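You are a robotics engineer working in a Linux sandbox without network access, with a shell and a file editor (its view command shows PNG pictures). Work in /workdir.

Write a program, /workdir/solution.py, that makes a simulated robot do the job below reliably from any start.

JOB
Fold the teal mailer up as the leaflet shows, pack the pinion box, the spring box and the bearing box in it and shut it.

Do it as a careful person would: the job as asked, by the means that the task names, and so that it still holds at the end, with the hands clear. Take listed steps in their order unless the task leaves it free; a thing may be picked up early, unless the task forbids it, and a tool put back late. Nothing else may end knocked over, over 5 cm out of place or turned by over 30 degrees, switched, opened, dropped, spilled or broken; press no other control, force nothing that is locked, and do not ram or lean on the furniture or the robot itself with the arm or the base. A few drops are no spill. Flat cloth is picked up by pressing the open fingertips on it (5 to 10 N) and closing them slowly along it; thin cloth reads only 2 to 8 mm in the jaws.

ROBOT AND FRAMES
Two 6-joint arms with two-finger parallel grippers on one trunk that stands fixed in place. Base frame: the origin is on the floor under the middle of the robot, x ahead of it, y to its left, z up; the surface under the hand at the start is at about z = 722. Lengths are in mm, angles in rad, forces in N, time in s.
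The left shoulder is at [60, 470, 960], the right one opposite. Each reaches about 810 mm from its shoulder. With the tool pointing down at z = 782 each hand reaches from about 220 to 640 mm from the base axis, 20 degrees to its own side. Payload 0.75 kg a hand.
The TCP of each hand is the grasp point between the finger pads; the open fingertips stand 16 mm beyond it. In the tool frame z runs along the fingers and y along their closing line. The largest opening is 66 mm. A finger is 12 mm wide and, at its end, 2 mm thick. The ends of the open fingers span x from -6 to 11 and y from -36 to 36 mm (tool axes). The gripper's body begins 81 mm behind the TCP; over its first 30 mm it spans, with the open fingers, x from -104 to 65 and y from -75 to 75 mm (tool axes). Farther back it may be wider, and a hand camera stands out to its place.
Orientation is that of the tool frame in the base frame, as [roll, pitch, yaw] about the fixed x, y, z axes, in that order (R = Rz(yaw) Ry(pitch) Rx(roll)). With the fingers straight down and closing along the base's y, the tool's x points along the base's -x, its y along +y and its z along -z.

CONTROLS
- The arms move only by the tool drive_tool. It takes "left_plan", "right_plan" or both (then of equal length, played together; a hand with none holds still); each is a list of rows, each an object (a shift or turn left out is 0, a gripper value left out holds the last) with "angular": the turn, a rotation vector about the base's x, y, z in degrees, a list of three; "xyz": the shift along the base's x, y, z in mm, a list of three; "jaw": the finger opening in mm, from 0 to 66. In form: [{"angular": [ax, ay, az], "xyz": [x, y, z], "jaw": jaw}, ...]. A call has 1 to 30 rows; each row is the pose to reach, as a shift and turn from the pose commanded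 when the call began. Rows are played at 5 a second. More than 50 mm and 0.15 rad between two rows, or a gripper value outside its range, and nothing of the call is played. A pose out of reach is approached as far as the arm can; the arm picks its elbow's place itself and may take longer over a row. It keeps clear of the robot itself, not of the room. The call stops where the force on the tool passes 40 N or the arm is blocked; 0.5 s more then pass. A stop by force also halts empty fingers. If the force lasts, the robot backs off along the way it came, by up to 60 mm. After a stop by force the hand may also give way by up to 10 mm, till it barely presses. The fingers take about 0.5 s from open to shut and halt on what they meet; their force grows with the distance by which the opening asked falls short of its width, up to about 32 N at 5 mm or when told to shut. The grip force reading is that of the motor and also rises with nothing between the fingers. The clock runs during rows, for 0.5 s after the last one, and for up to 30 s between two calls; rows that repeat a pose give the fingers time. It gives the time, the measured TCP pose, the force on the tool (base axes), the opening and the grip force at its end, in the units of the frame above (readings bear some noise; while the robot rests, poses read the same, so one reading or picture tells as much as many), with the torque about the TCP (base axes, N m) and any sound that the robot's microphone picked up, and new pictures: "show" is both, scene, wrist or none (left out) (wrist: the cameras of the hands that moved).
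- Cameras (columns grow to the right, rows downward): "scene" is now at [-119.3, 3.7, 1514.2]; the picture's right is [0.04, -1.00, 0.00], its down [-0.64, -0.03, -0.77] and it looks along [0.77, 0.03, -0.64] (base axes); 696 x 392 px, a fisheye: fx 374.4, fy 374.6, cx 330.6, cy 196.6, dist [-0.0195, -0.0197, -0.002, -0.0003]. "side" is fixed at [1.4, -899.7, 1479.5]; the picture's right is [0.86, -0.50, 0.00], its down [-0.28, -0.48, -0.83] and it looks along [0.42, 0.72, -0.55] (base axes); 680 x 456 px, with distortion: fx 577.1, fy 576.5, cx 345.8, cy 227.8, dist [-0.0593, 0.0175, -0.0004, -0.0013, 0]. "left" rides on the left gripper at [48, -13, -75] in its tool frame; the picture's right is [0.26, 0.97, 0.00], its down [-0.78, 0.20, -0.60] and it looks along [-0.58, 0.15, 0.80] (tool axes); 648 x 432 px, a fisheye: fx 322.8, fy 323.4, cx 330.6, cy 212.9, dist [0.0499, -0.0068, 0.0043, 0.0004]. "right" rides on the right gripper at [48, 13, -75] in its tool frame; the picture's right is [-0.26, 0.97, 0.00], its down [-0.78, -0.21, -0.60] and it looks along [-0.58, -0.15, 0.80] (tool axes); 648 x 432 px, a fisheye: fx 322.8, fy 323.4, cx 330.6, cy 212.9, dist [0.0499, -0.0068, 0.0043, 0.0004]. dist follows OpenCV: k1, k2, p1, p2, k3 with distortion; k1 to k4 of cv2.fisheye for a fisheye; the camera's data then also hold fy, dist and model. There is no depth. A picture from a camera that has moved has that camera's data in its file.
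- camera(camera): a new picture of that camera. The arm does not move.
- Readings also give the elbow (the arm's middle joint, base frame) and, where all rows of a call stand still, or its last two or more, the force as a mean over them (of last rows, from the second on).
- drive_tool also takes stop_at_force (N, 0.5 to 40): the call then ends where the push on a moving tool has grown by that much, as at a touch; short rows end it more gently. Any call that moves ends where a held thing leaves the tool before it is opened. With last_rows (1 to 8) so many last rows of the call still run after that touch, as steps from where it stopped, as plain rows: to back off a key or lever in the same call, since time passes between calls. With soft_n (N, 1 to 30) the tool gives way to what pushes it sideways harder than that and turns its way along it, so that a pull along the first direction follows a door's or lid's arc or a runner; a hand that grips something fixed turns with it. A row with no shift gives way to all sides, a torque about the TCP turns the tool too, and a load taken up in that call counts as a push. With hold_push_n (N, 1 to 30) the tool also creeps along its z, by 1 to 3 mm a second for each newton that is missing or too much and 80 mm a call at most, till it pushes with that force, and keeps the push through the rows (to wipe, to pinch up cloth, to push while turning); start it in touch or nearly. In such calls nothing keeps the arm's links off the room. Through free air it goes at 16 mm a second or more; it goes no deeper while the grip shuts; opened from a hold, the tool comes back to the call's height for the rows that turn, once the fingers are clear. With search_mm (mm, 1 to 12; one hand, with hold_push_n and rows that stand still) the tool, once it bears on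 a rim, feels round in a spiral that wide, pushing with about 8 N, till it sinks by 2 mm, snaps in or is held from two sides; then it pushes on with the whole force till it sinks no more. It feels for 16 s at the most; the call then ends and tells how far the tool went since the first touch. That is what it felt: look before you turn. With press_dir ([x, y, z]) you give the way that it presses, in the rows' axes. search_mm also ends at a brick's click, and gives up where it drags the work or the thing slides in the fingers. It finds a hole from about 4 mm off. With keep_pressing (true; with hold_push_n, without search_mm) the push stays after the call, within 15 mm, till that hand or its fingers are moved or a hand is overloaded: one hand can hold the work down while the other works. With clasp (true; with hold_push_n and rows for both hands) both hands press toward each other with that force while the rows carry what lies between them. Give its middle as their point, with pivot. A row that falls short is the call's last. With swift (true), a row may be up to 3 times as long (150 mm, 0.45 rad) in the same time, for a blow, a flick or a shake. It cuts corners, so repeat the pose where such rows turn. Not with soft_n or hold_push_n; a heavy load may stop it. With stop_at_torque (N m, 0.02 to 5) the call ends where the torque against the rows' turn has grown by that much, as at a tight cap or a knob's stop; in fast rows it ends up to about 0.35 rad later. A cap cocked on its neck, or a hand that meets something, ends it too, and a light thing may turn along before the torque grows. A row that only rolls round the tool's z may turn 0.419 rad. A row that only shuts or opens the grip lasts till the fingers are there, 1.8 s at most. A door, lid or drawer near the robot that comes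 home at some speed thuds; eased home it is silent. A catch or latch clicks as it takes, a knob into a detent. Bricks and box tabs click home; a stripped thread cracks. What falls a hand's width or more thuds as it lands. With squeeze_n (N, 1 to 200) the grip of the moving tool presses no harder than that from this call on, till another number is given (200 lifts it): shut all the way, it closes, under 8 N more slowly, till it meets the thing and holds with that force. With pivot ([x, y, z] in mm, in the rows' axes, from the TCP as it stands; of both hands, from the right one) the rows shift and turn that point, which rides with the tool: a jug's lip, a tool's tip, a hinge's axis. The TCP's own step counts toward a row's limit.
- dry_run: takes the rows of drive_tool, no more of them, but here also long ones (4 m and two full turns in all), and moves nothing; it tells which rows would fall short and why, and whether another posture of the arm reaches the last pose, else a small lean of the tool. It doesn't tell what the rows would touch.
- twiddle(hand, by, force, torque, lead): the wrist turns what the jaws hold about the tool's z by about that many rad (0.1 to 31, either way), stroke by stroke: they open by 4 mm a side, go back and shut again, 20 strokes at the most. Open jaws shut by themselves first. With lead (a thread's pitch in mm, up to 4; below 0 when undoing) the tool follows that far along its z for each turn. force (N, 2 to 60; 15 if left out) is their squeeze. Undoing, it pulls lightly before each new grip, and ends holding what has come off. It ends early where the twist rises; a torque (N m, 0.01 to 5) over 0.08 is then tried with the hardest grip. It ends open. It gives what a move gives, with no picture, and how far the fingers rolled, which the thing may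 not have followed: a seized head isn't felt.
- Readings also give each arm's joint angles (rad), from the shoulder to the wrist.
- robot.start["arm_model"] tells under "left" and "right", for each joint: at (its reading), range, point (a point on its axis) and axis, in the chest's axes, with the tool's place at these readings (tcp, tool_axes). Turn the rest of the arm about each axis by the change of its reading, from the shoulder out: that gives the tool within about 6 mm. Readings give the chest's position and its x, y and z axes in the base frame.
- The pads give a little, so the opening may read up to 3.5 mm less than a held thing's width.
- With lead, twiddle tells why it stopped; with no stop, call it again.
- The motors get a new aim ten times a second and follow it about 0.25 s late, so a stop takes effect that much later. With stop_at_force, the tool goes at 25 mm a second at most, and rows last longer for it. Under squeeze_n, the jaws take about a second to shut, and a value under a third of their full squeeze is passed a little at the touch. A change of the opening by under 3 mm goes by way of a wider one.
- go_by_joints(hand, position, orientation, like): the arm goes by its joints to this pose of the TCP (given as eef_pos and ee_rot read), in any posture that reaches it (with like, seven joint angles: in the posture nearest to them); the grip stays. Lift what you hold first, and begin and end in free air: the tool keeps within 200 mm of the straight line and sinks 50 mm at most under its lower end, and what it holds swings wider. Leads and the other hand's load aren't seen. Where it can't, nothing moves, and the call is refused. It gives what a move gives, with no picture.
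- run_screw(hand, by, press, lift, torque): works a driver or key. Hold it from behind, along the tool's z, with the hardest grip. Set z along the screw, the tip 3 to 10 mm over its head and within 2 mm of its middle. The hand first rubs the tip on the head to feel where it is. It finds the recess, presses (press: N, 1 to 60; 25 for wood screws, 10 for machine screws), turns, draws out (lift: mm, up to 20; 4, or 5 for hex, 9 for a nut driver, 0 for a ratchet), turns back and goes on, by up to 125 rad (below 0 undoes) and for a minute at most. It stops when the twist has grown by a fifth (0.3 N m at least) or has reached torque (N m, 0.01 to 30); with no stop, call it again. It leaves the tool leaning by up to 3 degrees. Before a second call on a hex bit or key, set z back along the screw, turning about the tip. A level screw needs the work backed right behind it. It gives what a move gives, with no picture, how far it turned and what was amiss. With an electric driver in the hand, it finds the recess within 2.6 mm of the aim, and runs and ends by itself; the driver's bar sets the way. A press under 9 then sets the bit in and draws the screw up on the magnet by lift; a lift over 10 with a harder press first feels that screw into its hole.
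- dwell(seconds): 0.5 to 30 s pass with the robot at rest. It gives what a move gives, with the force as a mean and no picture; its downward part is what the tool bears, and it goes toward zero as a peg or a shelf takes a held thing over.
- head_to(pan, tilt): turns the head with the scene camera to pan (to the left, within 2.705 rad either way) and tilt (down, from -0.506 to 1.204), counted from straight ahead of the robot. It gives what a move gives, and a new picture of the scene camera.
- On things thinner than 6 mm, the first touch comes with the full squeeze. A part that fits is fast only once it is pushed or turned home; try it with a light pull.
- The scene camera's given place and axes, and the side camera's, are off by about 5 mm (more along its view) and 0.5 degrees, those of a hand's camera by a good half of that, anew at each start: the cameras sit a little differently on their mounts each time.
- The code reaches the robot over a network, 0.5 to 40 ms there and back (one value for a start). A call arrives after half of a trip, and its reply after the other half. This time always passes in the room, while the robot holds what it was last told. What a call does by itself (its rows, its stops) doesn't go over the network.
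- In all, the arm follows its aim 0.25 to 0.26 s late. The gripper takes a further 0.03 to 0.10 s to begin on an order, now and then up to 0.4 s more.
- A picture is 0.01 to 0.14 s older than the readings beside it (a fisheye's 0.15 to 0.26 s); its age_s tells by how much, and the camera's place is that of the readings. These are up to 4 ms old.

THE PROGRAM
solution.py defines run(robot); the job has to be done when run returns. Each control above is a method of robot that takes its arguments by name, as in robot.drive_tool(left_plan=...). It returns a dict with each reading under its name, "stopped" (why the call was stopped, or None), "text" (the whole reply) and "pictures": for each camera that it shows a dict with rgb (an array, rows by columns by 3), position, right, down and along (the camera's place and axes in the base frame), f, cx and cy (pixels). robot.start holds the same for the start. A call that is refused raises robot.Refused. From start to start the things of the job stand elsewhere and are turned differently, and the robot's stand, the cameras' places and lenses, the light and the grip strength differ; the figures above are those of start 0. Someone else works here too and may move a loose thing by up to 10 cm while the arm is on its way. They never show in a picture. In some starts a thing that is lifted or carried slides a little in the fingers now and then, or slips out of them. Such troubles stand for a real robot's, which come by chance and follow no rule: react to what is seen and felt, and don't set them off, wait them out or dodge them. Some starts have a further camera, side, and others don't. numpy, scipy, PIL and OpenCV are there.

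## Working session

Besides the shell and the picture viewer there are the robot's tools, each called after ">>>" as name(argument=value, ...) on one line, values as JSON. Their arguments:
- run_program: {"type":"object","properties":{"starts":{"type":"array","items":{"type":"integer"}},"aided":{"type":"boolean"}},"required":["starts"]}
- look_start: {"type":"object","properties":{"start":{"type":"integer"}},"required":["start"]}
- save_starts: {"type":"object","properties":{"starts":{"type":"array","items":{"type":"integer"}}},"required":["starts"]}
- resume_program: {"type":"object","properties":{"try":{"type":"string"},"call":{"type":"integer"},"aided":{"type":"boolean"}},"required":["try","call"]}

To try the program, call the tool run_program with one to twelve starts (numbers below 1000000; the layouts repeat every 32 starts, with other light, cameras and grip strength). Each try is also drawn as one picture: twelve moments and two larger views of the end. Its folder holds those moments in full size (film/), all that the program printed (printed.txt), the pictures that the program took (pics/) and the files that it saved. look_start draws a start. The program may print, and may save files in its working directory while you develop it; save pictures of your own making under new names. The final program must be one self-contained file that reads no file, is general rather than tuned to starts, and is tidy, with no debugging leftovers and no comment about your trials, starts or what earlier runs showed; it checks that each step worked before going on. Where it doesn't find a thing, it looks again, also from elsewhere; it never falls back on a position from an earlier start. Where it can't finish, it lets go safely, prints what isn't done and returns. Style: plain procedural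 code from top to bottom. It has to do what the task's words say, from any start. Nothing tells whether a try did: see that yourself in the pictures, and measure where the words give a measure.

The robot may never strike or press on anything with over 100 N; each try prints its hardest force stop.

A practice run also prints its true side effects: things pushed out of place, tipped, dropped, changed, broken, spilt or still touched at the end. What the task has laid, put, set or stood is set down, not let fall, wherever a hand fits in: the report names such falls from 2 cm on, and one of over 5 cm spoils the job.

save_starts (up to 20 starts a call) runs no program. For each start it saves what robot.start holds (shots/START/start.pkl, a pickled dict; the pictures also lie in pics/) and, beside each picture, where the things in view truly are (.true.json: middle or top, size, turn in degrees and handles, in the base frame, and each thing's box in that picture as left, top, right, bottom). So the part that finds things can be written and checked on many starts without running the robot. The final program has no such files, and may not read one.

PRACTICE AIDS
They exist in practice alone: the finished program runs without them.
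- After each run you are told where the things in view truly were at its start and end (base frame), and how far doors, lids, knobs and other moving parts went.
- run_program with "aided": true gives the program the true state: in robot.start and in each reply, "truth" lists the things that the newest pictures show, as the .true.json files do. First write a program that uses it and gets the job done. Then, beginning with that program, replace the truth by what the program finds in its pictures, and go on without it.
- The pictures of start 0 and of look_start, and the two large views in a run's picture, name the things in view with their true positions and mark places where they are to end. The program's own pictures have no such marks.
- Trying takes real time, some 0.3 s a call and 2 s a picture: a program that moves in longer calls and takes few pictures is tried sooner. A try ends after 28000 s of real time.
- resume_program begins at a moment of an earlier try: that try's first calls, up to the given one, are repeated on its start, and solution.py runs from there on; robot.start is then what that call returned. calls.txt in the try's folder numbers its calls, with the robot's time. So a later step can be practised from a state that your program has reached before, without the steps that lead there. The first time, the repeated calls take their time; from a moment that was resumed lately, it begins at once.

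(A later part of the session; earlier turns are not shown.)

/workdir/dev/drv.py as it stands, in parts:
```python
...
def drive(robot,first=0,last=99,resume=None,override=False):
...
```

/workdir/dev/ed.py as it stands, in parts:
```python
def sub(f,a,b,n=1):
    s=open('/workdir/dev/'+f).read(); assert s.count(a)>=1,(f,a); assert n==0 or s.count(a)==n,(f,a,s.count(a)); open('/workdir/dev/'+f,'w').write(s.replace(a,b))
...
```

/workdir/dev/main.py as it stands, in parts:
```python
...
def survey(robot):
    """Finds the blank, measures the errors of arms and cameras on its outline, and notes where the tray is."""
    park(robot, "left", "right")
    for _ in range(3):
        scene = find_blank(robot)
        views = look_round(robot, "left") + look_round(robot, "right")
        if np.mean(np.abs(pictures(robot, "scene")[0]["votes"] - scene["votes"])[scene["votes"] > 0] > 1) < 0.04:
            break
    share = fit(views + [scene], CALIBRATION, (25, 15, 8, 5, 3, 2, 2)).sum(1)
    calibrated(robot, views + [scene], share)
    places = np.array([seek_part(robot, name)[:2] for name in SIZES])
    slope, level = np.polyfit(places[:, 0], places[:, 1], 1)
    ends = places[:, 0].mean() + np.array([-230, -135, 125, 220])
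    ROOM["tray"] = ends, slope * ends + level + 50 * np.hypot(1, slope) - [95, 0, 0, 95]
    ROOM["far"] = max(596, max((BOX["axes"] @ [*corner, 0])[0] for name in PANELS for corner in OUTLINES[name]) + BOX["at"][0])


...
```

```bash
cd /workdir; cat dev/see.py
```

```text
from model import *
import cv2

TABLE = 722.0
TIP = np.array([2.0, 0, 16])
BOX = {"angles": {name: 0.0 for name in HINGES}}
HEAD = {"shift": np.zeros(6)}
EAR = [(54.3, 80), (110.3, 80), (109, 103.5), (95, 129), (54.3, 129)]
OUTLINES = {"base": [(-51.5, -83), (51.5, -83), (51.5, 83), (-51.5, 83)],
            "front": [(-112.5, -82), (-51.5, -82), (-51.5, 82), (-112.5, 82), (-112.5, 10), (-108.3, 8.7), (-103, 0), (-108.3, -8.7), (-112.5, -10)],
            "back": [(51.5, -82), (112.5, -82), (112.5, 82), (51.5, 82)],
            "lid": [(112.5, -74), (212, -74), (212, 74), (112.5, 74)],
            "tuck": [(212, -68.5), (246, -68.5), (260.5, -62.5), (266.5, -48), (266.5, 48), (260.5, 62.5), (246, 68.5), (212, 68.5)]}
for side, s in SIDES.items():
    for part, corners in (("back ear", EAR), ("front ear", [(-x, y) for x, y in EAR[::-1]]),
                          ("wing", [(114.5, 74), (204.5, 74), (187, 125.5), (157, 125.5), (145, 117.5), (130, 104.5), (119, 90), (114.5, 77)]),
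                          ("outer", [(-52.8, 83.3), (52.8, 83.3), (52.8, 144.5), (-52.8, 144.5)]),
                          ("top", [(-52.8, 144.5), (52.8, 144.5), (52.8, 151.5), (-52.8, 151.5)]),
                          ("inner", [(-49.3, 151.5), (49.3, 151.5), (46, 211), (-46, 211)])):
        OUTLINES[side + " " + part] = [(x, s * y) for x, y in corners[::s]]
PANELS = list(OUTLINES)


def lineage(name):
    return [name] + (lineage(HINGES[name][0]) if name in HINGES else [])


def chart_blank():
    """A map of the flat blank by panel, and points along the panels' edges."""
    chart, points = np.full((600, 600), 255, np.uint8), []
    for index, name in enumerate(PANELS):
        cv2.fillPoly(chart, [np.int32((np.array(OUTLINES[name]) + 300) * 16)], index, shift=4)
    for index, name in enumerate(PANELS):
        corners = np.array(OUTLINES[name], float)
        for a, b in zip(corners, np.roll(corners, -1, 0)):
            length = np.linalg.norm(b - a)
            out = np.array([b[1] - a[1], a[0] - b[0]]) / length
            for p in (a + (b - a) * t / length for t in np.arange(2.5, length - 2.4, 4)):
                beyond = chart[tuple(np.int32(np.round(p + 2 * out + 300))[::-1])]
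                hinged = beyond < 255 and (lineage(name)[1:2] == [PANELS[beyond]] or lineage(PANELS[beyond])[1:2] == [name])
                if abs(p[0]) > 13 or abs(p[1]) < 200:
                    points.append([*p, *out, index, not hinged])
    return chart, np.array(points)


CHART, EDGES = chart_blank()
CARRIES = {hinge: np.array([hinge in lineage(name) for name in PANELS]) for hinge in HINGES}


def set_frame(at, yaw):
    BOX.update(at=np.array([at[0], at[1], TABLE], float), yaw=float(yaw), axes=rot_z(rad(yaw)))


def placed_panels():
    frames = [panel_frame(name, BOX["angles"]) for name in PANELS]
    return np.array([BOX["axes"] @ R for R, _ in frames]), np.array([BOX["at"] + BOX["axes"] @ t for _, t in frames])


# ---------------------------------------------------------------- pictures
def layers(rgb):
    """The smoothed colours; where the robot hides the view; and votes for (teal) and against the mailer."""
    colour = cv2.GaussianBlur(rgb.astype(np.float32), (0, 0), 0.8)
    dark = (colour.max(-1) < 95) & (np.ptp(colour, axis=-1) < 0.25 * colour.max(-1) + 6)
    hidden = dark & (cv2.dilate(cv2.erode(np.uint8(dark), np.ones((5, 5))), np.ones((9, 9))) > 0)
    votes = np.where(hidden, 0, np.where(teal_of(colour) > 0.2, 1, -1))
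    return dict(colour=colour, hidden=np.float32(hidden), votes=np.float32(votes))


def view_of(name, picture):
    """A picture with its camera's place; a hand's camera is tied to that hand's joints."""
    left, _, right = np.linalg.svd(np.column_stack([picture[k] for k in ("right", "down", "along")]))
    view = dict(picture, name=name, at=np.array(picture["position"], float), axes=left @ right, wobble=np.zeros(6),
                **layers(picture["rgb"]))
    if name in ARM:
        P, R = ARM[name]["pose"]
        view.update(joints=ARM[name]["read"], at=R.T @ (view["at"] - P), axes=R.T @ view["axes"])
    return view


def camera_pose(view):
    at, axes = view["at"], view["axes"]
    if view["name"] in ARM:
        arm = ARM[view["name"]]
        P, R = chain(view["name"], view["joints"] + arm["offset"])[:2]
        turn = R @ rotmat(arm["mount"][3:])
        at, axes = P + R @ TIP + turn @ (at + arm["mount"][:3] - TIP), turn @ axes
    else:
        at, axes = at + HEAD["shift"][:3], rotmat(HEAD["shift"][3:]) @ axes
    return at + view["wobble"][:3], rotmat(view["wobble"][3:]) @ axes


def project(view, points, pose=None):
    at, axes = pose or camera_pose(view)
    p = (points - at) @ axes
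    flat = np.hypot(p[..., 0], p[..., 1]) + 1e-9
    angle = np.arctan2(flat, p[..., 2])
    bent = angle * np.polyval([*view["dist"][::-1], 1], np.minimum(angle, 1.4) ** 2) / flat
    return np.stack([view["cx"] + view["f"] * bent * p[..., 0], view["cy"] + view["fy"] * bent * p[..., 1]], -1)


def sample(view, pixels, layer="colour"):
    return cv2.remap(view[layer], pixels.astype(np.float32), None, cv2.INTER_LINEAR)


def teal_of(colour):
    """Near 0.6 on the mailer, below 0 on wood and on the card's cut edges."""
    return (np.minimum(colour[..., 1], 1.1 * colour[..., 2]) - colour[..., 0]) / (colour.max(-1) + 20)


def first_hit(eye, points, turns, shifts):
    """How far along the rays from the eye to the points they first meet the mailer (1 at the point)."""
    origin, ray = np.einsum("pji,pj->pi", turns, eye - shifts), np.einsum("pji,nj->pni", turns, points - eye)
    share = (1.5 - origin[:, 2:]) / np.where(np.abs(ray[..., 2]) < 1e-6, 1e-6, ray[..., 2])
    cell = np.clip(origin[:, None, :2] + share[..., None] * ray[..., :2] + 300.5, 0, 599).astype(int)
    inside = (CHART[cell[..., 1], cell[..., 0]] == np.arange(len(PANELS))[:, None]) & (share > 0)
    return np.where(inside, share, np.inf)


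def visible_edges(view, wanted=None):
    """The points where teal should end in this picture: outlines, and cut edges that show their brown core."""
    (eye, axes), (turns, shifts) = camera_pose(view), placed_panels()
    edges = EDGES if wanted is None else EDGES[wanted[EDGES[:, 4].astype(int)]]
    panel, rows = edges[:, 4].astype(int), np.arange(len(edges))
    R, t = turns[panel], shifts[panel]
    facing = np.einsum("ni,ni->n", R[:, :, 2], eye - t) > 1.5
    points = np.einsum("nij,nj->ni", R, np.c_[edges[:, :2], 3.0 * facing]) + t
    out = np.einsum("nij,nj->ni", R[:, :, :2], edges[:, 2:4])
    distance = np.linalg.norm(eye - points, axis=1)
    toward = (eye - points) / distance[:, None]
    across = np.cross(np.cross(R[:, :, 2], out), toward)
    across *= (np.sign((across * out).sum(1)) / np.maximum(np.linalg.norm(across, axis=1), 1e-6))[:, None]
    hits = first_hit(eye, points - 1.0 * out, turns, shifts)
    hits[panel, rows] = np.inf
    clear = hits.min(0) > 1 - 3 / distance
    outline = np.isinf(first_hit(eye, points + across * (2 + distance / 150)[:, None], turns, shifts).min(0))
    core = (edges[:, 5] > 0) & ((out * toward).sum(1) * 3 * view["f"] / distance > 2)
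    broad = (across * out).sum(1) * 40 * view["f"] / distance > 4
    pixels = project(view, points, (eye, axes))
    keep = clear & broad & (outline | core) & (pixels > 4).all(1) & (pixels < np.array(view["rgb"].shape[1::-1]) - 5).all(1)
    points, pixels, across, along = points[keep], pixels[keep], across[keep], np.cross(R[:, :, 2], out)[keep]
    slopes = np.stack([project(view, points + step, (eye, axes)) - pixels for step in np.eye(3) * 0.1], -1) / 0.1
    tangent = np.einsum("nij,nj->ni", slopes, along)
    normal = tangent[:, ::-1] * [1, -1] / np.linalg.norm(tangent, axis=1)[:, None]
    gain = np.einsum("ni,nij->nj", normal, slopes)
    sign = np.sign((gain * across).sum(1))[:, None]
    return points, panel[keep], pixels, normal * sign, gain * sign


def find_edges(view, pixels, normal, reach):
    """Looks along each normal, reach pixels either way: the offset of the edge, and 1 if found, -1 if not, 0 if hidden."""
    half = int(reach.max() * 2) + 1
    steps = np.arange(-half - 5, half + 6) / 2
    line = pixels[:, None] + normal[:, None] * steps[:, None]
    colour, hidden, offsets = sample(view, line), sample(view, line, "hidden") > 0.5, steps[5:-5]
    teal, level = teal_of(colour), colour @ np.float32([-1, 0.5, 0.5])
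    drop = (level[:, :-4] - level[:, 4:])[:, 3:-3]
    outer = np.minimum(teal[:, 8:-2], teal[:, 10:])
    valid = ((teal[:, :-10] > 0.2) & (outer < np.minimum(0.2, teal[:, :-10] - 0.25)) & ~hidden[:, 10:] & (drop > 8)
             & (np.abs(offsets) <= reach[:, None]) & (drop >= (level[:, :-4] - level[:, 4:])[:, 2:-4]) & (drop > (level[:, :-4] - level[:, 4:])[:, 4:-2]))
    best = np.where(valid, np.sqrt(np.abs(drop)) * (1 - 0.6 * np.abs(offsets) / reach[:, None]), 0).argmax(1)
    rows = np.arange(len(best))
    a, b, c = [(level[:, :-4] - level[:, 4:])[rows, best + k] for k in (2, 3, 4)]
    offset = offsets[best] + 0.25 * (a - c) / np.minimum(a - 2 * b + c, -1e-3)
    covered = hidden[:, half + 5 - 4] | hidden[:, half + 5 + 5]
    return offset, np.where(valid.any(1), 1, np.where(covered, 0, -1))


def twists_of(view, key):
    """For each number of a parameter, how it moves the mailer as this camera sees it (shift, turn about the origin)."""
    spin = lambda axes, at: np.c_[np.cross(at, axes), axes]
    rigid = lambda axes, at: -np.r_[np.c_[axes, 0 * axes], spin(axes, at)]
    eye = camera_pose(view)[0]
    if key == "place":
        return np.r_[np.eye(6)[:2], spin(Z[None], BOX["at"]) * rad(1)]
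    if key in HINGES:
        parent, out, distance = HINGES[key]
        R, t = panel_frame(parent, BOX["angles"])
        return spin((BOX["axes"] @ R @ np.cross(out, Z))[None], BOX["at"] + BOX["axes"] @ (R @ (out * distance + 1.5 * Z) + t)) * rad(1)
    if key == id(view) or key == view["name"] == "scene":
        return rigid(np.eye(3), eye)
    if key in ((view["name"], "offset"), (view["name"], "mount")):
        P, R, axes, points = chain(view["name"], view["joints"] + ARM[view["name"]]["offset"])
        return rigid(R.T, P + R @ TIP) if key[1] == "mount" else -spin(axes, points)


def adjust(views, key, change):
    if key == "place":
        set_frame(BOX["at"][:2] + change[:2], BOX["yaw"] + change[2])
    elif key in HINGES:
        BOX["angles"][key] += change[0]
    elif key == "scene":
        HEAD["shift"] = HEAD["shift"] + change
    elif isinstance(key, tuple):
        ARM[key[0]][key[1]] = ARM[key[0]][key[1]] + change
    else:
        next(view for view in views if id(view) == key)["wobble"] += change


def fit(views, spreads, reaches=(10, 6, 4, 2.5, 2), wanted=None):
    """Moves the parameters (key: how far each may well be off) till the model's edges lie on those seen.
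    Gives for each panel how many of its edge points were found and how many were missed."""
    spreads = {**spreads, **{id(view): [0.6] * 3 + [0.0015] * 3 for view in views}}
    prior = 1 / np.concatenate([np.ravel(s) for s in spreads.values()]) ** 2
    ends, total = np.cumsum([np.size(s) for s in spreads.values()]), np.zeros(len(prior))
    for reach in reaches:
        blocks = []
        for view in views:
            points, panel, pixels, normal, gain = visible_edges(view, wanted)
            if not len(points):
                continue
            scale = np.linalg.norm(gain, axis=1)
            offset, state = find_edges(view, pixels, normal, np.clip(reach * scale, 1.5, 45))
            lever, columns = np.c_[gain, np.cross(points, gain)], []
            for key, spread in spreads.items():
                twists = twists_of(view, key)
                column = np.zeros((len(points), np.size(spread))) if twists is None else lever @ twists.T
                columns.append(column * CARRIES[key][panel, None] if key in HINGES else column)
            blocks.append((np.hstack(columns), offset, state, np.hypot(0.5, 0.5 * scale), np.hypot(0.6, 0.3 * reach * scale), panel))
        if not blocks:
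            return np.zeros((2, len(PANELS)))
        slopes, offset, state, noise, limit, panel = [np.concatenate(part) for part in zip(*blocks)]
        change = np.zeros(len(prior))
        for widen in (3, 2, 1.4, 1, 1, 1):
            weight = (state > 0) / (1 + ((offset - slopes @ change) / (widen * limit)) ** 2) ** 2 / (2 * noise) ** 2
            change = np.linalg.solve((slopes.T * weight) @ slopes + np.diag(prior), (slopes.T * weight) @ offset - prior * total)
        total += change
        for key, part in zip(spreads, np.split(change, ends[:-1])):
            adjust(views, key, part)
    found = (state > 0) & (np.abs(offset - slopes @ change) < 2.2 * noise)
    return np.array([np.bincount(panel[chosen], minlength=len(PANELS)) for chosen in (found, ~found & (state != 0))])


def from_above(view, height, middle, size, cell, layer="colour"):
    """The picture laid on a level plane: columns along x, rows along y."""
    steps = (np.arange(size) - size // 2) * cell
    x, y = np.meshgrid(middle[0] + steps, middle[1] + steps)
    return sample(view, project(view, np.stack([x, y, np.full_like(x, height)], -1)), layer)


def search_mailer(view, yaws, cell=4.0):
    """Slides the model's shadow, as cast from the camera, over the teal in the picture."""
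    middle, eye = np.array([420.0, 120.0]), camera_pose(view)[0]
    votes = from_above(view, TABLE, middle, 261, cell, "votes") - 0.2 * from_above(view, TABLE, middle, 261, cell, "hidden")
    for _ in range(2):
        at, results = BOX["at"][:2], []
        for yaw in yaws:
            set_frame(at, yaw)
            shadow = np.zeros((171, 171), np.uint8)
            for name, R, t in zip(PANELS, *placed_panels()):
                ray = np.c_[OUTLINES[name], np.full(len(OUTLINES[name]), 1.5)] @ R.T + t - eye
                corners = eye[:2] + ray[:, :2] * (TABLE - eye[2]) / ray[:, 2:]
                cv2.fillPoly(shadow, [np.int32(((corners - at) / cell + 85) * 16)], 1, shift=4)
            _, score, _, spot = cv2.minMaxLoc(cv2.matchTemplate(votes, shadow.astype(np.float32), cv2.TM_CCORR))
            results.append((score, score / shadow.sum(), yaw, spot))
        _, share, yaw, spot = max(results)
        set_frame(middle + (np.array(spot) + 85 - 130) * cell, yaw)
        yaws = yaw + np.arange(-4, 5, 2)
    return share


def find_fingers(views):
    """How far a hand's camera sits off its given place, from the outline of the open fingertips in its pictures."""
    view, pose = dict(views[0], colour=np.mean([v["colour"].max(-1) for v in views], 0)), (views[0]["at"], views[0]["axes"])
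    ends = [(x, s * 33, 16.5, 0, 0, 1) for s in (1, -1) for x in np.linspace(0.3, 6.3, 8)]
    flanks = [(-1.7 - 0.26 * d, s * (33 + 0.06 * d), 16 - d, -1, 0, 0.26) for s in (1, -1) for d in np.linspace(2, 26, 8)]
    points, out = np.split(np.array(ends + flanks), 2, axis=1)
    pixels = project(view, points, pose)
    normal = (project(view, points + 0.1 * np.cross(out, Y), pose) - pixels)[:, ::-1] * [1, -1]
    normal *= (np.sign(((project(view, points + 0.1 * out, pose) - pixels) * normal).sum(1)) / np.linalg.norm(normal, axis=1))[:, None]
    shift, grid = np.zeros(3), np.mgrid[-7:8, -7:8, -7:8].reshape(3, -1).T
    for step, width in ((1.7, 3), (0.5, 1.5), (0.12, 1.2)):
        trials = shift + grid * step
        pixels = project(view, points - trials[:, None], pose)
        contrast = sample(view, pixels + width * normal) - sample(view, pixels - width * normal)
        shift = trials[np.sqrt(np.maximum(contrast, 0)).mean(1).argmax()]
    return shift
```

```bash
cd /workdir; cat dev/find.py; cat dev/sim.py; cat dev/ed.py
```

```text
from see import *

# ---------------------------------------------------------------- looking
CALIBRATION = {"place": [10, 10, 3], "scene": [5] * 3 + [0.009] * 3}
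for hand in HANDS:
    CALIBRATION.update({(hand, "offset"): [0.01] * 3 + [0.02] * 2 + [0.05], (hand, "mount"): [0.3] * 3 + [0.004] * 3})
LATCHED = set()


def pictures(robot, *cameras):
    take_readings(robot.dwell(seconds=0.5))
    return [view_of(name, robot.camera(camera=name)["pictures"][name]) for name in cameras]


def support(view, reach=4):
    """How well a picture bears out the model: its edges, and the teal that it covers (in cm2) less all else."""
    points, _, pixels, normal, gain = visible_edges(view)
    if not len(points):
        return 0.0
    limit = np.clip(reach * np.linalg.norm(gain, axis=1), 1.5, 45)
    offset, state = find_edges(view, pixels, normal, limit)
    shadow, pose = np.zeros(view["votes"].shape, np.uint8), camera_pose(view)
    for index, (R, t) in enumerate(zip(*placed_panels())):
        rim = EDGES[EDGES[:, 4] == index, :2] @ R[:, :2].T + 1.5 * R[:, 2] + t
        cv2.fillPoly(shadow, [np.int32(project(view, rim, pose) * 16)], 1, shift=4)
    covered = view["votes"][shadow > 0].sum() * (np.linalg.norm(pose[0] - BOX["at"] - 60 * Z) / view["f"] / 10) ** 2
    return np.where(state > 0, 1 - np.minimum(1, (offset / limit) ** 2), 0.3 * state).sum() + covered


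def locate(views, changed):
    """Fits the mailer to new pictures; changed gives the range to search for each hinge that was worked on.
    Gives the share of the model's edge points that were found."""
    steady = ~np.any([np.zeros(len(PANELS), bool)] + [CARRIES[name] for name in changed], axis=0)
    loose = {name: [3] for name in HINGES if name not in LATCHED}
    fit(views, {"place": [10, 10, 5]}, (14, 8, 5), steady)
    for name, (low, high) in changed.items():
        scores = []
        for angle in np.arange(low, high + 1, 2.5 if name in ("back", "lid") else 5.0):
            BOX["angles"][name] = angle
            scores.append((sum(support(view) for view in views), angle))
        BOX["angles"][name], loose[name] = max(scores)[1], [6]
    found, missed = fit(views, {"place": [4, 4, 2], **loose}, (6, 4, 2.5, 2)).sum(1)
    return found / max(found + missed, 60)


def look(robot, *hands, changed={}):
    """Brings the mailer's place and angles up to date. If it isn't as expected, the whole table is searched, then every hinge."""
    before = BOX["at"], BOX["yaw"], dict(BOX["angles"])
    for attempt in range(3):
        views = pictures(robot, "scene", *hands)
        if attempt:
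            BOX["angles"].update(before[2])
            search_mailer(views[0], before[1] + np.arange(-60, 61, 6))
        if attempt == 2:
            changed = {name: (-45, 105) for name in HINGES if name not in LATCHED}
        share = locate(views, changed)
        seen(robot, views, before, changed, share)
        if share > 0.5:
            return
        robot.dwell(seconds=3)
    raise Trouble("the mailer is not to be made out")


def seen(*a): pass


# ---------------------------------------------------------------- the small boxes
SIZES = {"pinion box": (62, 44), "spring box": (56, 40), "bearing box": (50, 36)}
HEIGHT, TRAY_FLOOR = 16, 726.0


def tint(colour, name):
    """Two maps: high on the red, yellow or purple of the box of that name, and high on white."""
    red, green, blue = np.moveaxis(colour, -1, 0)
    level = {"pinion box": red - np.maximum(green, blue) - np.abs(green - blue), "spring box": np.minimum(red, green) - blue,
             "bearing box": 1.4 * (np.minimum(1.5 * red, blue) - green)}[name]
    return np.dstack([np.maximum(level / (colour.max(-1) + 20), 0), colour.min(-1) / 255])


def part_match(view, name, top, poses):
    """For each x, y, yaw: how far the box's coloured faces and the white band on its top stand out."""
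    half, eye = np.array(SIZES[name]) / 2, camera_pose(view)[0]
    along, across = np.linspace(-1, 1, 7) * (half[0] - 3), np.linspace(-1, 1, 5) * (half[1] - 3)
    face = [(u, v * half[1]) for u in along for v in (0.85, 0.4, -0.1)]
    band = [(u, v * half[1]) for u in along for v in (-0.4, -0.8)]
    rim = np.array([(u, s * half[1], 0, s) for u in along for s in (1, -1)] + [(s * half[0], v, s, 0) for v in across for s in (1, -1)])
    c, s = np.cos(rad(poses[:, 2])), np.sin(rad(poses[:, 2]))
    turn = np.stack([np.c_[c, s], np.c_[-s, c]], 1)
    edge, out = poses[:, None, :2] + rim[:, :2] @ turn, rim[:, 2:] @ turn
    near = ((eye[:2] - edge) * out).sum(-1) > 0

    def level(xy, z):
        return sample(view, project(view, np.concatenate([xy, np.broadcast_to(z, xy.shape[:2])[..., None]], -1))).mean(1)

    face, band = [level(poses[:, None, :2] + np.array(points) @ turn, top) for points in (face, band)]
    within, around = level(edge - 1.5 * out, top - 0.8 * HEIGHT * near), level(edge + 2.5 * out, top - HEIGHT * near)
    colour = 0.5 * face[:, 0] + 0.7 * within[:, 0] - around[:, 0] - 0.2 * band[:, 0]
    return colour + np.minimum(0.5 * (band[:, 1] - around[:, 1]), colour)


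def find_part(view, name, floor=TRAY_FLOOR, middle=(430, -40), span=620):
    """The best match for a box in one picture: its score, and x, y and the yaw of its length."""
    view, top, size = dict(view, colour=tint(view["colour"], name)), floor + HEIGHT, int(span / 3)
    plan = from_above(view, top, middle, size, 3.0)[..., 0]
    spots, results = cv2.GaussianBlur(plan, (0, 0), 4) - cv2.GaussianBlur(plan, (0, 0), 12), []
    for _ in range(3):
        spot = cv2.minMaxLoc(spots)[3]
        cv2.circle(spots, spot, 14, -1, -1)
        pose = np.r_[np.array(middle) + (np.array(spot) - size // 2) * 3.0, 0]
        for step, turn, count in ((4, 15, 12), (1.4, 4, 4), (0.4, 1.2, 4)):
            poses = pose + np.mgrid[-4:5, -4:5, -count:count + 1].reshape(3, -1).T * [step, step, turn]
            scores = part_match(view, name, top, poses)
            pose = poses[scores.argmax()]
        results.append((scores.max(), pose))
    return max(results, key=lambda result: result[0])
"""offline walk through the whole job: reach, keep-out and clearance margins"""
import os, sys; sys.path.insert(0,'/workdir/dev')
import core, see, find, job, main, util, coll, pickle, traceback
from main import *
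from scipy.spatial import cKDTree
LEAF=pickle.load(open('/workdir/dev/leaflet.pkl','rb')); LOG=[]; S={}
def cloud(J):
    return coll.hand_pts(np.zeros(3),np.eye(3),J)
CL={j:cloud(j) for j in (0,33,66)}
def body(h,q,j):
    P,R,ax,pt=chain(h,q); C=CL[int(round(j/33))*33]@R.T+P
    return C,P,R,pt
def fake_play(robot,rows,show='none',**o):
    op=next(f.name for f in traceback.extract_stack()[::-1] if f.filename.endswith(('job.py','main.py')) and f.name not in('arrive','carry','<lambda>'))
    HEARD.append('click'); carrying=any(f.name=='carry' for f in traceback.extract_stack())
    for h,rs in rows.items():
        oh='left' if h=='right' else 'right'; O=cKDTree(body(oh,ARM[oh]['goal'],ARM[oh]['jaw'])[0])
        for n,(q,j,p) in enumerate(rs):
            C,P,R,pt=body(h,q,j); x0,k,ya,yb=LEAF[S['s']]; z=C[:,2]-722; ya,yb=(ya+yb)/2-205,(ya+yb)/2+205
            m=dict(lim=100*np.minimum(q-LOW,HIGH-q).min(),reach=605-np.linalg.norm(pt[3]-SHOULDER[h]),q5=100*abs(q[4]),deck=np.maximum(C[:,0]-179,C[:,2]-850).min(),
                   leaf=np.max([x0+k*(C[:,1]-100)+0.45*z-C[:,0],ya-C[:,1],C[:,1]-yb,z-260],0).min(),shirt=np.max([S['shirt']-C[:,1],z-50,C[:,0]-500],0).min(),hand=O.query(C[::3])[0].min(),dq=30-100*np.abs(q-ARM[h]['goal']).max())
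            if 'tray' in ROOM and op not in('pick','pack'): m['tray']=np.maximum(C[:,1]-np.interp(C[:,0],*ROOM['tray']),z-20).min()
            if S.get('panels') and not carrying:
                res=coll.clear(BOX['axes'].T@(P-BOX['at']),BOX['axes'].T@R,j,BOX['angles'],10)
                for k,W in coll.posed(BOX['angles']).items():
                    W=W@BOX['axes'].T+BOX['at']; d=pt[2]-pt[3]; t=np.clip((W-pt[3])@d/(d@d),0,1); v=np.linalg.norm(W-pt[3]-t[:,None]*d,axis=1).min()-45
                    if v<3: res['arm',k]=v
                for (a,b),v in res.items():
                    if a[:3] not in ('tip','fin') or op in ('park','unhold','press_down'): m[a.strip('+-')+'/'+b]=min(v,m.get(a.strip('+-')+'/'+b,99))
            if S.get('show') and eval(S['show']): print(op,h[0],n,np.round(BOX['axes'].T@(P+R@TIP-BOX['at'])).astype(int),np.round(q,2),{k:round(v) for k,v in m.items() if v<LIM.get(k,3)})
            LOG.append((op,h,m)); ARM[h].update(goal=q,read=q,jaw=j,push=p,width=max(j,S.get('w',0)))
class Rb:
    def __getattr__(s,k): return lambda **kw: None
AFTER={'clamp_lift':14,'back':89,'front':90,'ear':85,'outer':40,'wing':95,'tuck':49,'lid':90}
def fake_look(robot,*hands,changed={}):
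    op=traceback.extract_stack()[-2].name
    HEARD.append('click')
    for i,k in enumerate(changed):
        if op=='clamp_lift': BOX['angles'][k]=14
        elif op in('roll_flap','fold_ear','fold_wing','shut_lid'): pass
        elif op=='lift_by_ear': BOX['angles'][k]=22
        elif i==0 or op=='square_walls': BOX['angles'][k]=AFTER[k.split()[-1]]
    if op=='fold_ear' and 'left' in list(changed)[0]: BOX['angles']['back']=82
def fake_find(view,name,*a,**k):
    T=S['T'][name]; S['w']=SIZES[name][1]-1.5 if S['step']=='packing the boxes' else 0
    pose=np.array([*T['centre'][:2],T['yaw']],float)
    if S['w']:
        if S.get('n_'+name,0)>=2 and S.get('far_'+name): pose=np.array([*S['T']['spring box']['centre'][:2],T['yaw']],float)
        S['n_'+name]=S.get('n_'+name,0)+1; rank,_,w=reachable_grip(name,pose); S['w']=w-1.5
        if rank: S['far_'+name]=1
    return 0.5,pose
core.play=fake_play
for m in (core,find,job,main):
    m.trim=lambda *a,**k:None; m.look=fake_look; m.pictures=lambda r,*c:[{'name':n,'votes':np.ones(3)} for n in c]; m.find_part=fake_find; m.take_readings=lambda r:None
    m.search_mailer=lambda *a:(set_frame(S['T']['teal mailer']['centre'],S['T']['teal mailer']['yaw']+90),1)[1]; m.fit=lambda *a:np.zeros((2,3)); m.find_fingers=lambda v:(S.setdefault('views',[]).append(len(v)),np.zeros(3))[1]
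_te=job.take_ear
def take_ear(r): S['w']=55; _te(r); S['w']=0
job.take_ear=take_ear
SHIRT=dict(enumerate([392,412,420,368,368,416,464,416,416,368,364,416,364,460,368,364,416,368,368,364,468,368,368,420,468,468,364,368,368,468,468,368]))
LIM=dict(lim=8,reach=12,q5=15,deck=14,leaf=12,shirt=-16,hand=15,dq=-10,tray=5)
def walk(s,first=0,last=99,panels=False):
    S.clear(); S.update(s=s,T=util.truth(s),shirt=SHIRT[s],panels=panels,show=os.environ.get('SHOW')); BOX.clear(); BOX['angles']={k:0. for k in HINGES}; LATCHED.clear(); ROOM.clear(); set_frame((400,100),0)
    for h,sg in SIDES.items():
        q=solve(h,np.array([330.,125*sg,1000]),DOWN); ARM[h]=dict(offset=np.zeros(6),mount=np.zeros(6),goal=q,read=q,jaw=66.,push=np.zeros(3),width=66,force=np.zeros(3))
    out=[]
    for i,(what,step,*args) in list(enumerate(main.STEPS))[:last+1]:
        LOG.clear(); S['step']=what; S['w']=0; err=''
        try: step(Rb(),*args)
        except Trouble as e: err='FAIL %s %s'%(e,[f.name for f in traceback.extract_tb(e.__traceback__)][1:4])
        W={}
        for op,h,m in LOG:
            for k,v in m.items():
                if v<LIM.get(k,3): W[op,h[0],k]=min(v,W.get((op,h[0],k),99))
        if i>=first and (W or err): out.append('  %d %s %s'%(i,' '.join('%s.%s.%s=%.0f'%(*k,v) for k,v in W.items()),err))
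        if err: break
    print(s,S.get('views'),'\n'.join(out).strip())
if __name__=='__main__':
    a=sys.argv
    for s in eval(a[1]): walk(s,int(a[2]),int(a[3]),len(a)>4)
def sub(f,a,b,n=1):
    s=open('/workdir/dev/'+f).read(); assert s.count(a)>=1,(f,a); assert n==0 or s.count(a)==n,(f,a,s.count(a)); open('/workdir/dev/'+f,'w').write(s.replace(a,b))
def between(f,a,b,new):
    s=open('/workdir/dev/'+f).read(); i=s.index(a); j=s.index(b,i+1); open('/workdir/dev/'+f,'w').write(s[:i]+new+s[j:])
```

```bash
cd /workdir; time python3 dev/sim.py "[9,13,20,24,29]" 0 15; time python3 dev/sim.py "[9]" 8 15 p; cat dev/coll.py | head -60
```

```text
9 [7, 5] 2  FAIL the left inner panel springs back ['back_wall', 'bend', 'insist']
13 [7, 5] 2  FAIL the left inner panel springs back ['back_wall', 'bend', 'insist']
20 [7, 5] 2  FAIL the left inner panel springs back ['back_wall', 'bend', 'insist']
24 [7, 5] 2  FAIL the left inner panel springs back ['back_wall', 'bend', 'insist']
29 [7, 5] 2  FAIL the left inner panel springs back ['back_wall', 'bend', 'insist']
9 [7, 5] 
"""offline clearance between a gripper and the mailer's panels (mailer frame)"""
from model import *
import cv2
def mir(P,s): return [(x,s*y) for x,y in P]
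OUT={'base':[(-51.5,-83),(51.5,-83),(51.5,83),(-51.5,83)],'front':[(-112.5,-82),(-51.5,-82),(-51.5,82),(-112.5,82)],'back':[(112.5,-82),(51.5,-82),(51.5,82),(112.5,82)],
 'lid':[(112.5,-74),(212,-74),(212,74),(112.5,74)],'tuck':[(212,-68.5),(246,-68.5),(260.5,-62.5),(266.5,-48),(266.5,48),(260.5,62.5),(246,68.5),(212,68.5)]}
EAR=[(110.3,80),(109,103.5),(95,129),(58,129),(54.3,125.5),(54.3,80)]
for sd,s in (('left',1),('right',-1)):
    OUT[sd+' back ear']=mir(EAR,s); OUT[sd+' front ear']=mir([(-x,y) for x,y in EAR],s)
    OUT[sd+' wing']=mir([(204.5,74),(187,125.5),(157,125.5),(145,117.5),(130,104.5),(119,90),(114.5,77),(114.5,74)],s)
    OUT[sd+' outer']=mir([(-52.8,83.3),(52.8,83.3),(52.8,144.5),(-52.8,144.5)],s); OUT[sd+' top']=mir([(-52.8,144.5),(52.8,144.5),(52.8,151.5),(-52.8,151.5)],s)
    OUT[sd+' inner']=mir([(-49.3,151.5),(49.3,151.5),(46,211),(-46,211)],s)
PTS={}
for k,P in OUT.items():
    P=np.array(P,float); L=[a+(b-a)*t for a,b in zip(P,np.roll(P,-1,0)) for t in np.arange(0,1,3/np.linalg.norm(b-a))]
    L+=[(x,y) for x in np.arange(P[:,0].min(),P[:,0].max(),5) for y in np.arange(P[:,1].min(),P[:,1].max(),5) if cv2.pointPolygonTest(P.astype(np.float32),(float(x),float(y)),False)>0]
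    PTS[k]=np.c_[np.array(L),np.full(len(L),1.5)]
def boxes(J):
    B=[('rail',(-22,-75,-103),(22,75,-78)),('body',(-32,-32,-230),(32,32,-103)),('cam',(22,-30,-97),(72,30,-75)),('d405',(-115,-21,-145),(-60,21,-97)),('brk',(-60,-15,-125),(-22,15,-100))]
    for z in np.arange(16,-78,-3.):
        zz=z-1.5; hx=np.interp(-zz,[-16,0,50],[5,8,27]); cx=np.interp(-zz,[-16,50],[2,0]); th=np.interp(-zz,[-16,0,20,40,78],[2,8,17,24,28])
        nm='tip' if z>5 else 'fin'
        B+=[(nm+'+',(cx-hx,J/2,z-3),(cx+hx,J/2+th,z)),(nm+'-',(cx-hx,-J/2-th,z-3),(cx+hx,-J/2,z))]
    return B
def posed(ang):
    out={}
    for k,P in PTS.items():
        R,t=panel_frame(k,ang); out[k]=P@R.T+t
    return out
def clear(P,R,J,ang,lim=8,skip=()):
    B=boxes(J); lo=np.array([b[1] for b in B]); hi=np.array([b[2] for b in B]); res={}
    for k,W in posed(ang).items():
        if k in skip: continue
        Q=(W-P)@R; Q=Q[(np.abs(Q[:,1])<95)&(Q[:,2]<35)&(np.abs(Q[:,0])<135)]
        if not len(Q): continue
        d=np.maximum(lo[None]-Q[:,None],Q[:,None]-hi[None]); dist=(np.linalg.norm(np.maximum(d,0),axis=2)+np.minimum(d[...,:2].max(2),0)*(d.max(2)<0)).min(0)-1.5
        for b,v in zip(B,dist):
            if v<lim: res[b[0],k]=min(res.get((b[0],k),99),v)
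    return res
def hand_pts(P,R,J):
    L=[]
    for n,a,b in boxes(J):
        g=[np.linspace(a[i],b[i],max(2,int((b[i]-a[i])/12)+1)) for i in range(3)]; L.append(np.stack(np.meshgrid(*g),-1).reshape(-1,3))
    return np.vstack(L)@R.T+P
def hands(a,b):
    from scipy.spatial import cKDTree
    return cKDTree(hand_pts(*a)).query(hand_pts(*b))[0].min()
def tool(p,R,J=0,finger=0): return np.array(p,float)-R@[2,finger,16],R,J
def fmt(res): return ' '.join('%s/%s=%.0f'%(a,b,v) for (a,b),v in sorted(res.items(),key=lambda x:x[1]))
real	0m6.595s
user	0m6.734s
sys	0m0.052s

real	0m4.918s
user	0m4.970s
sys	0m0.139s
```

```bash
cd /workdir; python3 - <<'E'
import sys; sys.path.insert(0,'dev')
from ed import *
sub('sim.py',"width=max(j,S.get('w',0)))","width=j+8 if op=='clamp_lift' else max(j,S.get('w',0)))")
sub('main.py',"> 1) < 0.04:","> 1) < 0.06:")
E
(for s in "[0,1,2,3,4,5,6,7]" "[8,9,10,11,12,13,14,15]" "[16,17,18,19,20,21,22,23]" "[24,25,26,27,28,29,30,31]"; do python3 dev/sim.py "$s" 0 15 > /tmp/sim_$RANDOM.txt & done; wait); cat /tmp/sim_*.txt | cut -c1-200 | head -90; rm /tmp/sim_*.txt; nproc
```

```text
24 [7, 5] 2 lift_by_ear.l.deck=12 
  6 raise_flap.l.shirt=-18 
  11 lay_in.r.lim=8 
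  12 turn_round.l.deck=14
25 [7, 5] 2 lift_by_ear.l.deck=13 
  11 lay_in.r.lim=8 
  12 turn_round.l.deck=14
26 [7, 5] 2 lift_by_ear.l.deck=12 
  9 raise_flap.l.shirt=-25 
  12 turn_round.l.deck=14
27 [7, 5] 2 lift_by_ear.l.deck=13 
  6 raise_flap.l.shirt=-22 
  9 raise_flap.l.shirt=-23 
  12 turn_round.l.deck=14
28 [7, 5] 2 lift_by_ear.l.deck=13 
  6 raise_flap.l.shirt=-23 
  9 raise_flap.l.shirt=-23 
  12 turn_round.l.deck=14
29 [7, 5] 2 lift_by_ear.l.deck=13 
  11 pick.r.lim=7 
  12 turn_round.l.deck=14
30 [7, 5] 2 lift_by_ear.l.deck=12 
  12 turn_round.l.deck=14
31 [7, 5] 2 lift_by_ear.l.deck=13 
  6 raise_flap.l.shirt=-25 
  9 raise_flap.l.shirt=-23 
  12 turn_round.l.deck=14
0 [7, 5] 2 lift_by_ear.l.deck=13 
  12 turn_round.l.deck=14
1 [7, 5] 2 press_down.r.tray=3 lift_by_ear.l.deck=13 
  12 turn_round.l.deck=14
2 [7, 5] 2 press_down.r.tray=3 lift_by_ear.l.deck=12 
  12 turn_round.l.deck=14
3 [7, 5] 2 lift_by_ear.l.deck=13 
  6 raise_flap.l.shirt=-16 
  9 raise_flap.l.shirt=-23 
  12 turn_round.l.deck=14
4 [7, 5] 2 press_down.r.tray=3 lift_by_ear.l.deck=13 
  9 raise_flap.l.shirt=-23 
  12 turn_round.l.deck=14
5 [7, 5] 2 lift_by_ear.l.deck=13 
  12 turn_round.l.deck=14
6 [7, 5] 2 lift_by_ear.l.deck=12 
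  12 turn_round.l.deck=14
7 [7, 5] 2 press_down.r.tray=4 lift_by_ear.l.deck=13 
  12 turn_round.l.deck=14
16 [7, 5] 2 lift_by_ear.l.deck=12 
  6 raise_flap.l.shirt=-17 
  12 turn_round.l.deck=14
17 [7, 5] 2 lift_by_ear.l.deck=13 
  6 raise_flap.l.shirt=-16 
  9 raise_flap.l.shirt=-23 
  12 turn_round.l.deck=14
18 [7, 5] 2 lift_by_ear.l.deck=12 
  6 raise_flap.l.shirt=-19 
  9 raise_flap.l.shirt=-23 
  12 turn_round.l.deck=14
19 [7, 5] 2 lift_by_ear.l.deck=12 
  6 raise_flap.l.shirt=-22 
  9 raise_flap.l.shirt=-25 
  12 turn_round.l.deck=14
20 [7, 5] 2 lift_by_ear.l.deck=13 
  12 turn_round.l.deck=14
21 [7, 5] 2 press_down.r.tray=3 lift_by_ear.l.deck=13 
  6 raise_flap.l.shirt=-28 
  9 raise_flap.l.shirt=-23 
  12 turn_round.l.deck=14
22 [7, 5] 2 lift_by_ear.l.deck=13 
  9 raise_flap.l.shirt=-23 
  12 turn_round.l.deck=14
23 [7, 5] 2 lift_by_ear.l.deck=12 
  6 raise_flap.l.shirt=-16 
  12 turn_round.l.deck=14
8 [7, 5] 2 lift_by_ear.l.deck=13 
  12 turn_round.l.deck=14
9 [7, 5] 2 lift_by_ear.l.deck=12 
  6 raise_flap.l.shirt=-17 
  9 raise_flap.l.shirt=-23 
  12 turn_round.l.deck=14
10 [7, 5] 2 press_down.r.tray=3 lift_by_ear.l.deck=12 
  6 raise_flap.l.shirt=-17 
  9 raise_flap.l.shirt=-25 
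  12 turn_round.l.deck=14
11 [7, 5] 2 press_down.r.tray=3 
  12 turn_round.l.deck=14
12 [7, 5] 2 lift_by_ear.l.deck=12 
  9 raise_flap.l.shirt=-25 
  12 turn_round.l.deck=14
13 [7, 5] 2 press_down.r.tray=3 lift_by_ear.l.deck=13 
  11 lay_in.r.lim=6 
2
```

```bash
cd /workdir; time python3 dev/sim.py "[9]" 0 15 p | cut -c1-600
```

```text
9 [7, 5] 2 press_down.r.tip/base=-1 press_down.r.tip/right outer=-1 press_down.r.fin/right outer=3 lift_by_ear.l.deck=12 
  4 clamp_lift.l.body/tuck=-32 clamp_lift.l.arm/tuck=-40 clamp_lift.l.rail/lid=-5 clamp_lift.l.arm/lid=-10 clamp_lift.l.rail/back=3 clamp_lift.l.body/lid=-10 press_down.r.tip/base=-1 
  5 press_down.r.d405/right wing=-1 press_down.r.cam/right front ear=-1 press_down.r.tip/base=-1 fold_ear.l.cam/left wing=1 
  6 raise_flap.l.shirt=-17 roll_flap.l.rail/left inner=-18 unhold.r.d405/right wing=-0 
  8 press_down.r.cam/left wing=2 press_down.r.fin/left outer=1 press_down.r.tip/left top=3 press_down.r.fin/left top=1 press_down.r.tip/left inner=3 press_down.r.fin/left inner=1 clamp_lift.l.rail/front=-4 
  9 raise_flap.l.shirt=-23 roll_flap.l.rail/right inner=-18 unhold.r.cam/left wing=3 
  12 turn_round.l.deck=14 
  13 press_down.l.cam/left wing=2 press_down.l.fin/left outer=1 press_down.l.tip/left top=3 press_down.l.fin/left top=1 press_down.l.tip/left inner=3 press_down.l.fin/left inner=1 unhold.l.cam/left wing=3 
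  14 press_down.r.tip/right outer=-1 press_down.r.tip/right top=-1 
  15 shut_lid.l.rail/tuck=-23 shut_lid.l.cam/tuck=-20
real	0m34.370s
user	0m34.213s
sys	0m0.340s
```

```bash
cd /workdir; cat > solution.py <<'E'
import sys; sys.path.insert(0,'/workdir/dev')
import drv
def run(robot):
    drv.drive(robot, override=False)
E
mkdir -p old/v065; cp dev/*.py old/v065/
```

```text
(no output)
```

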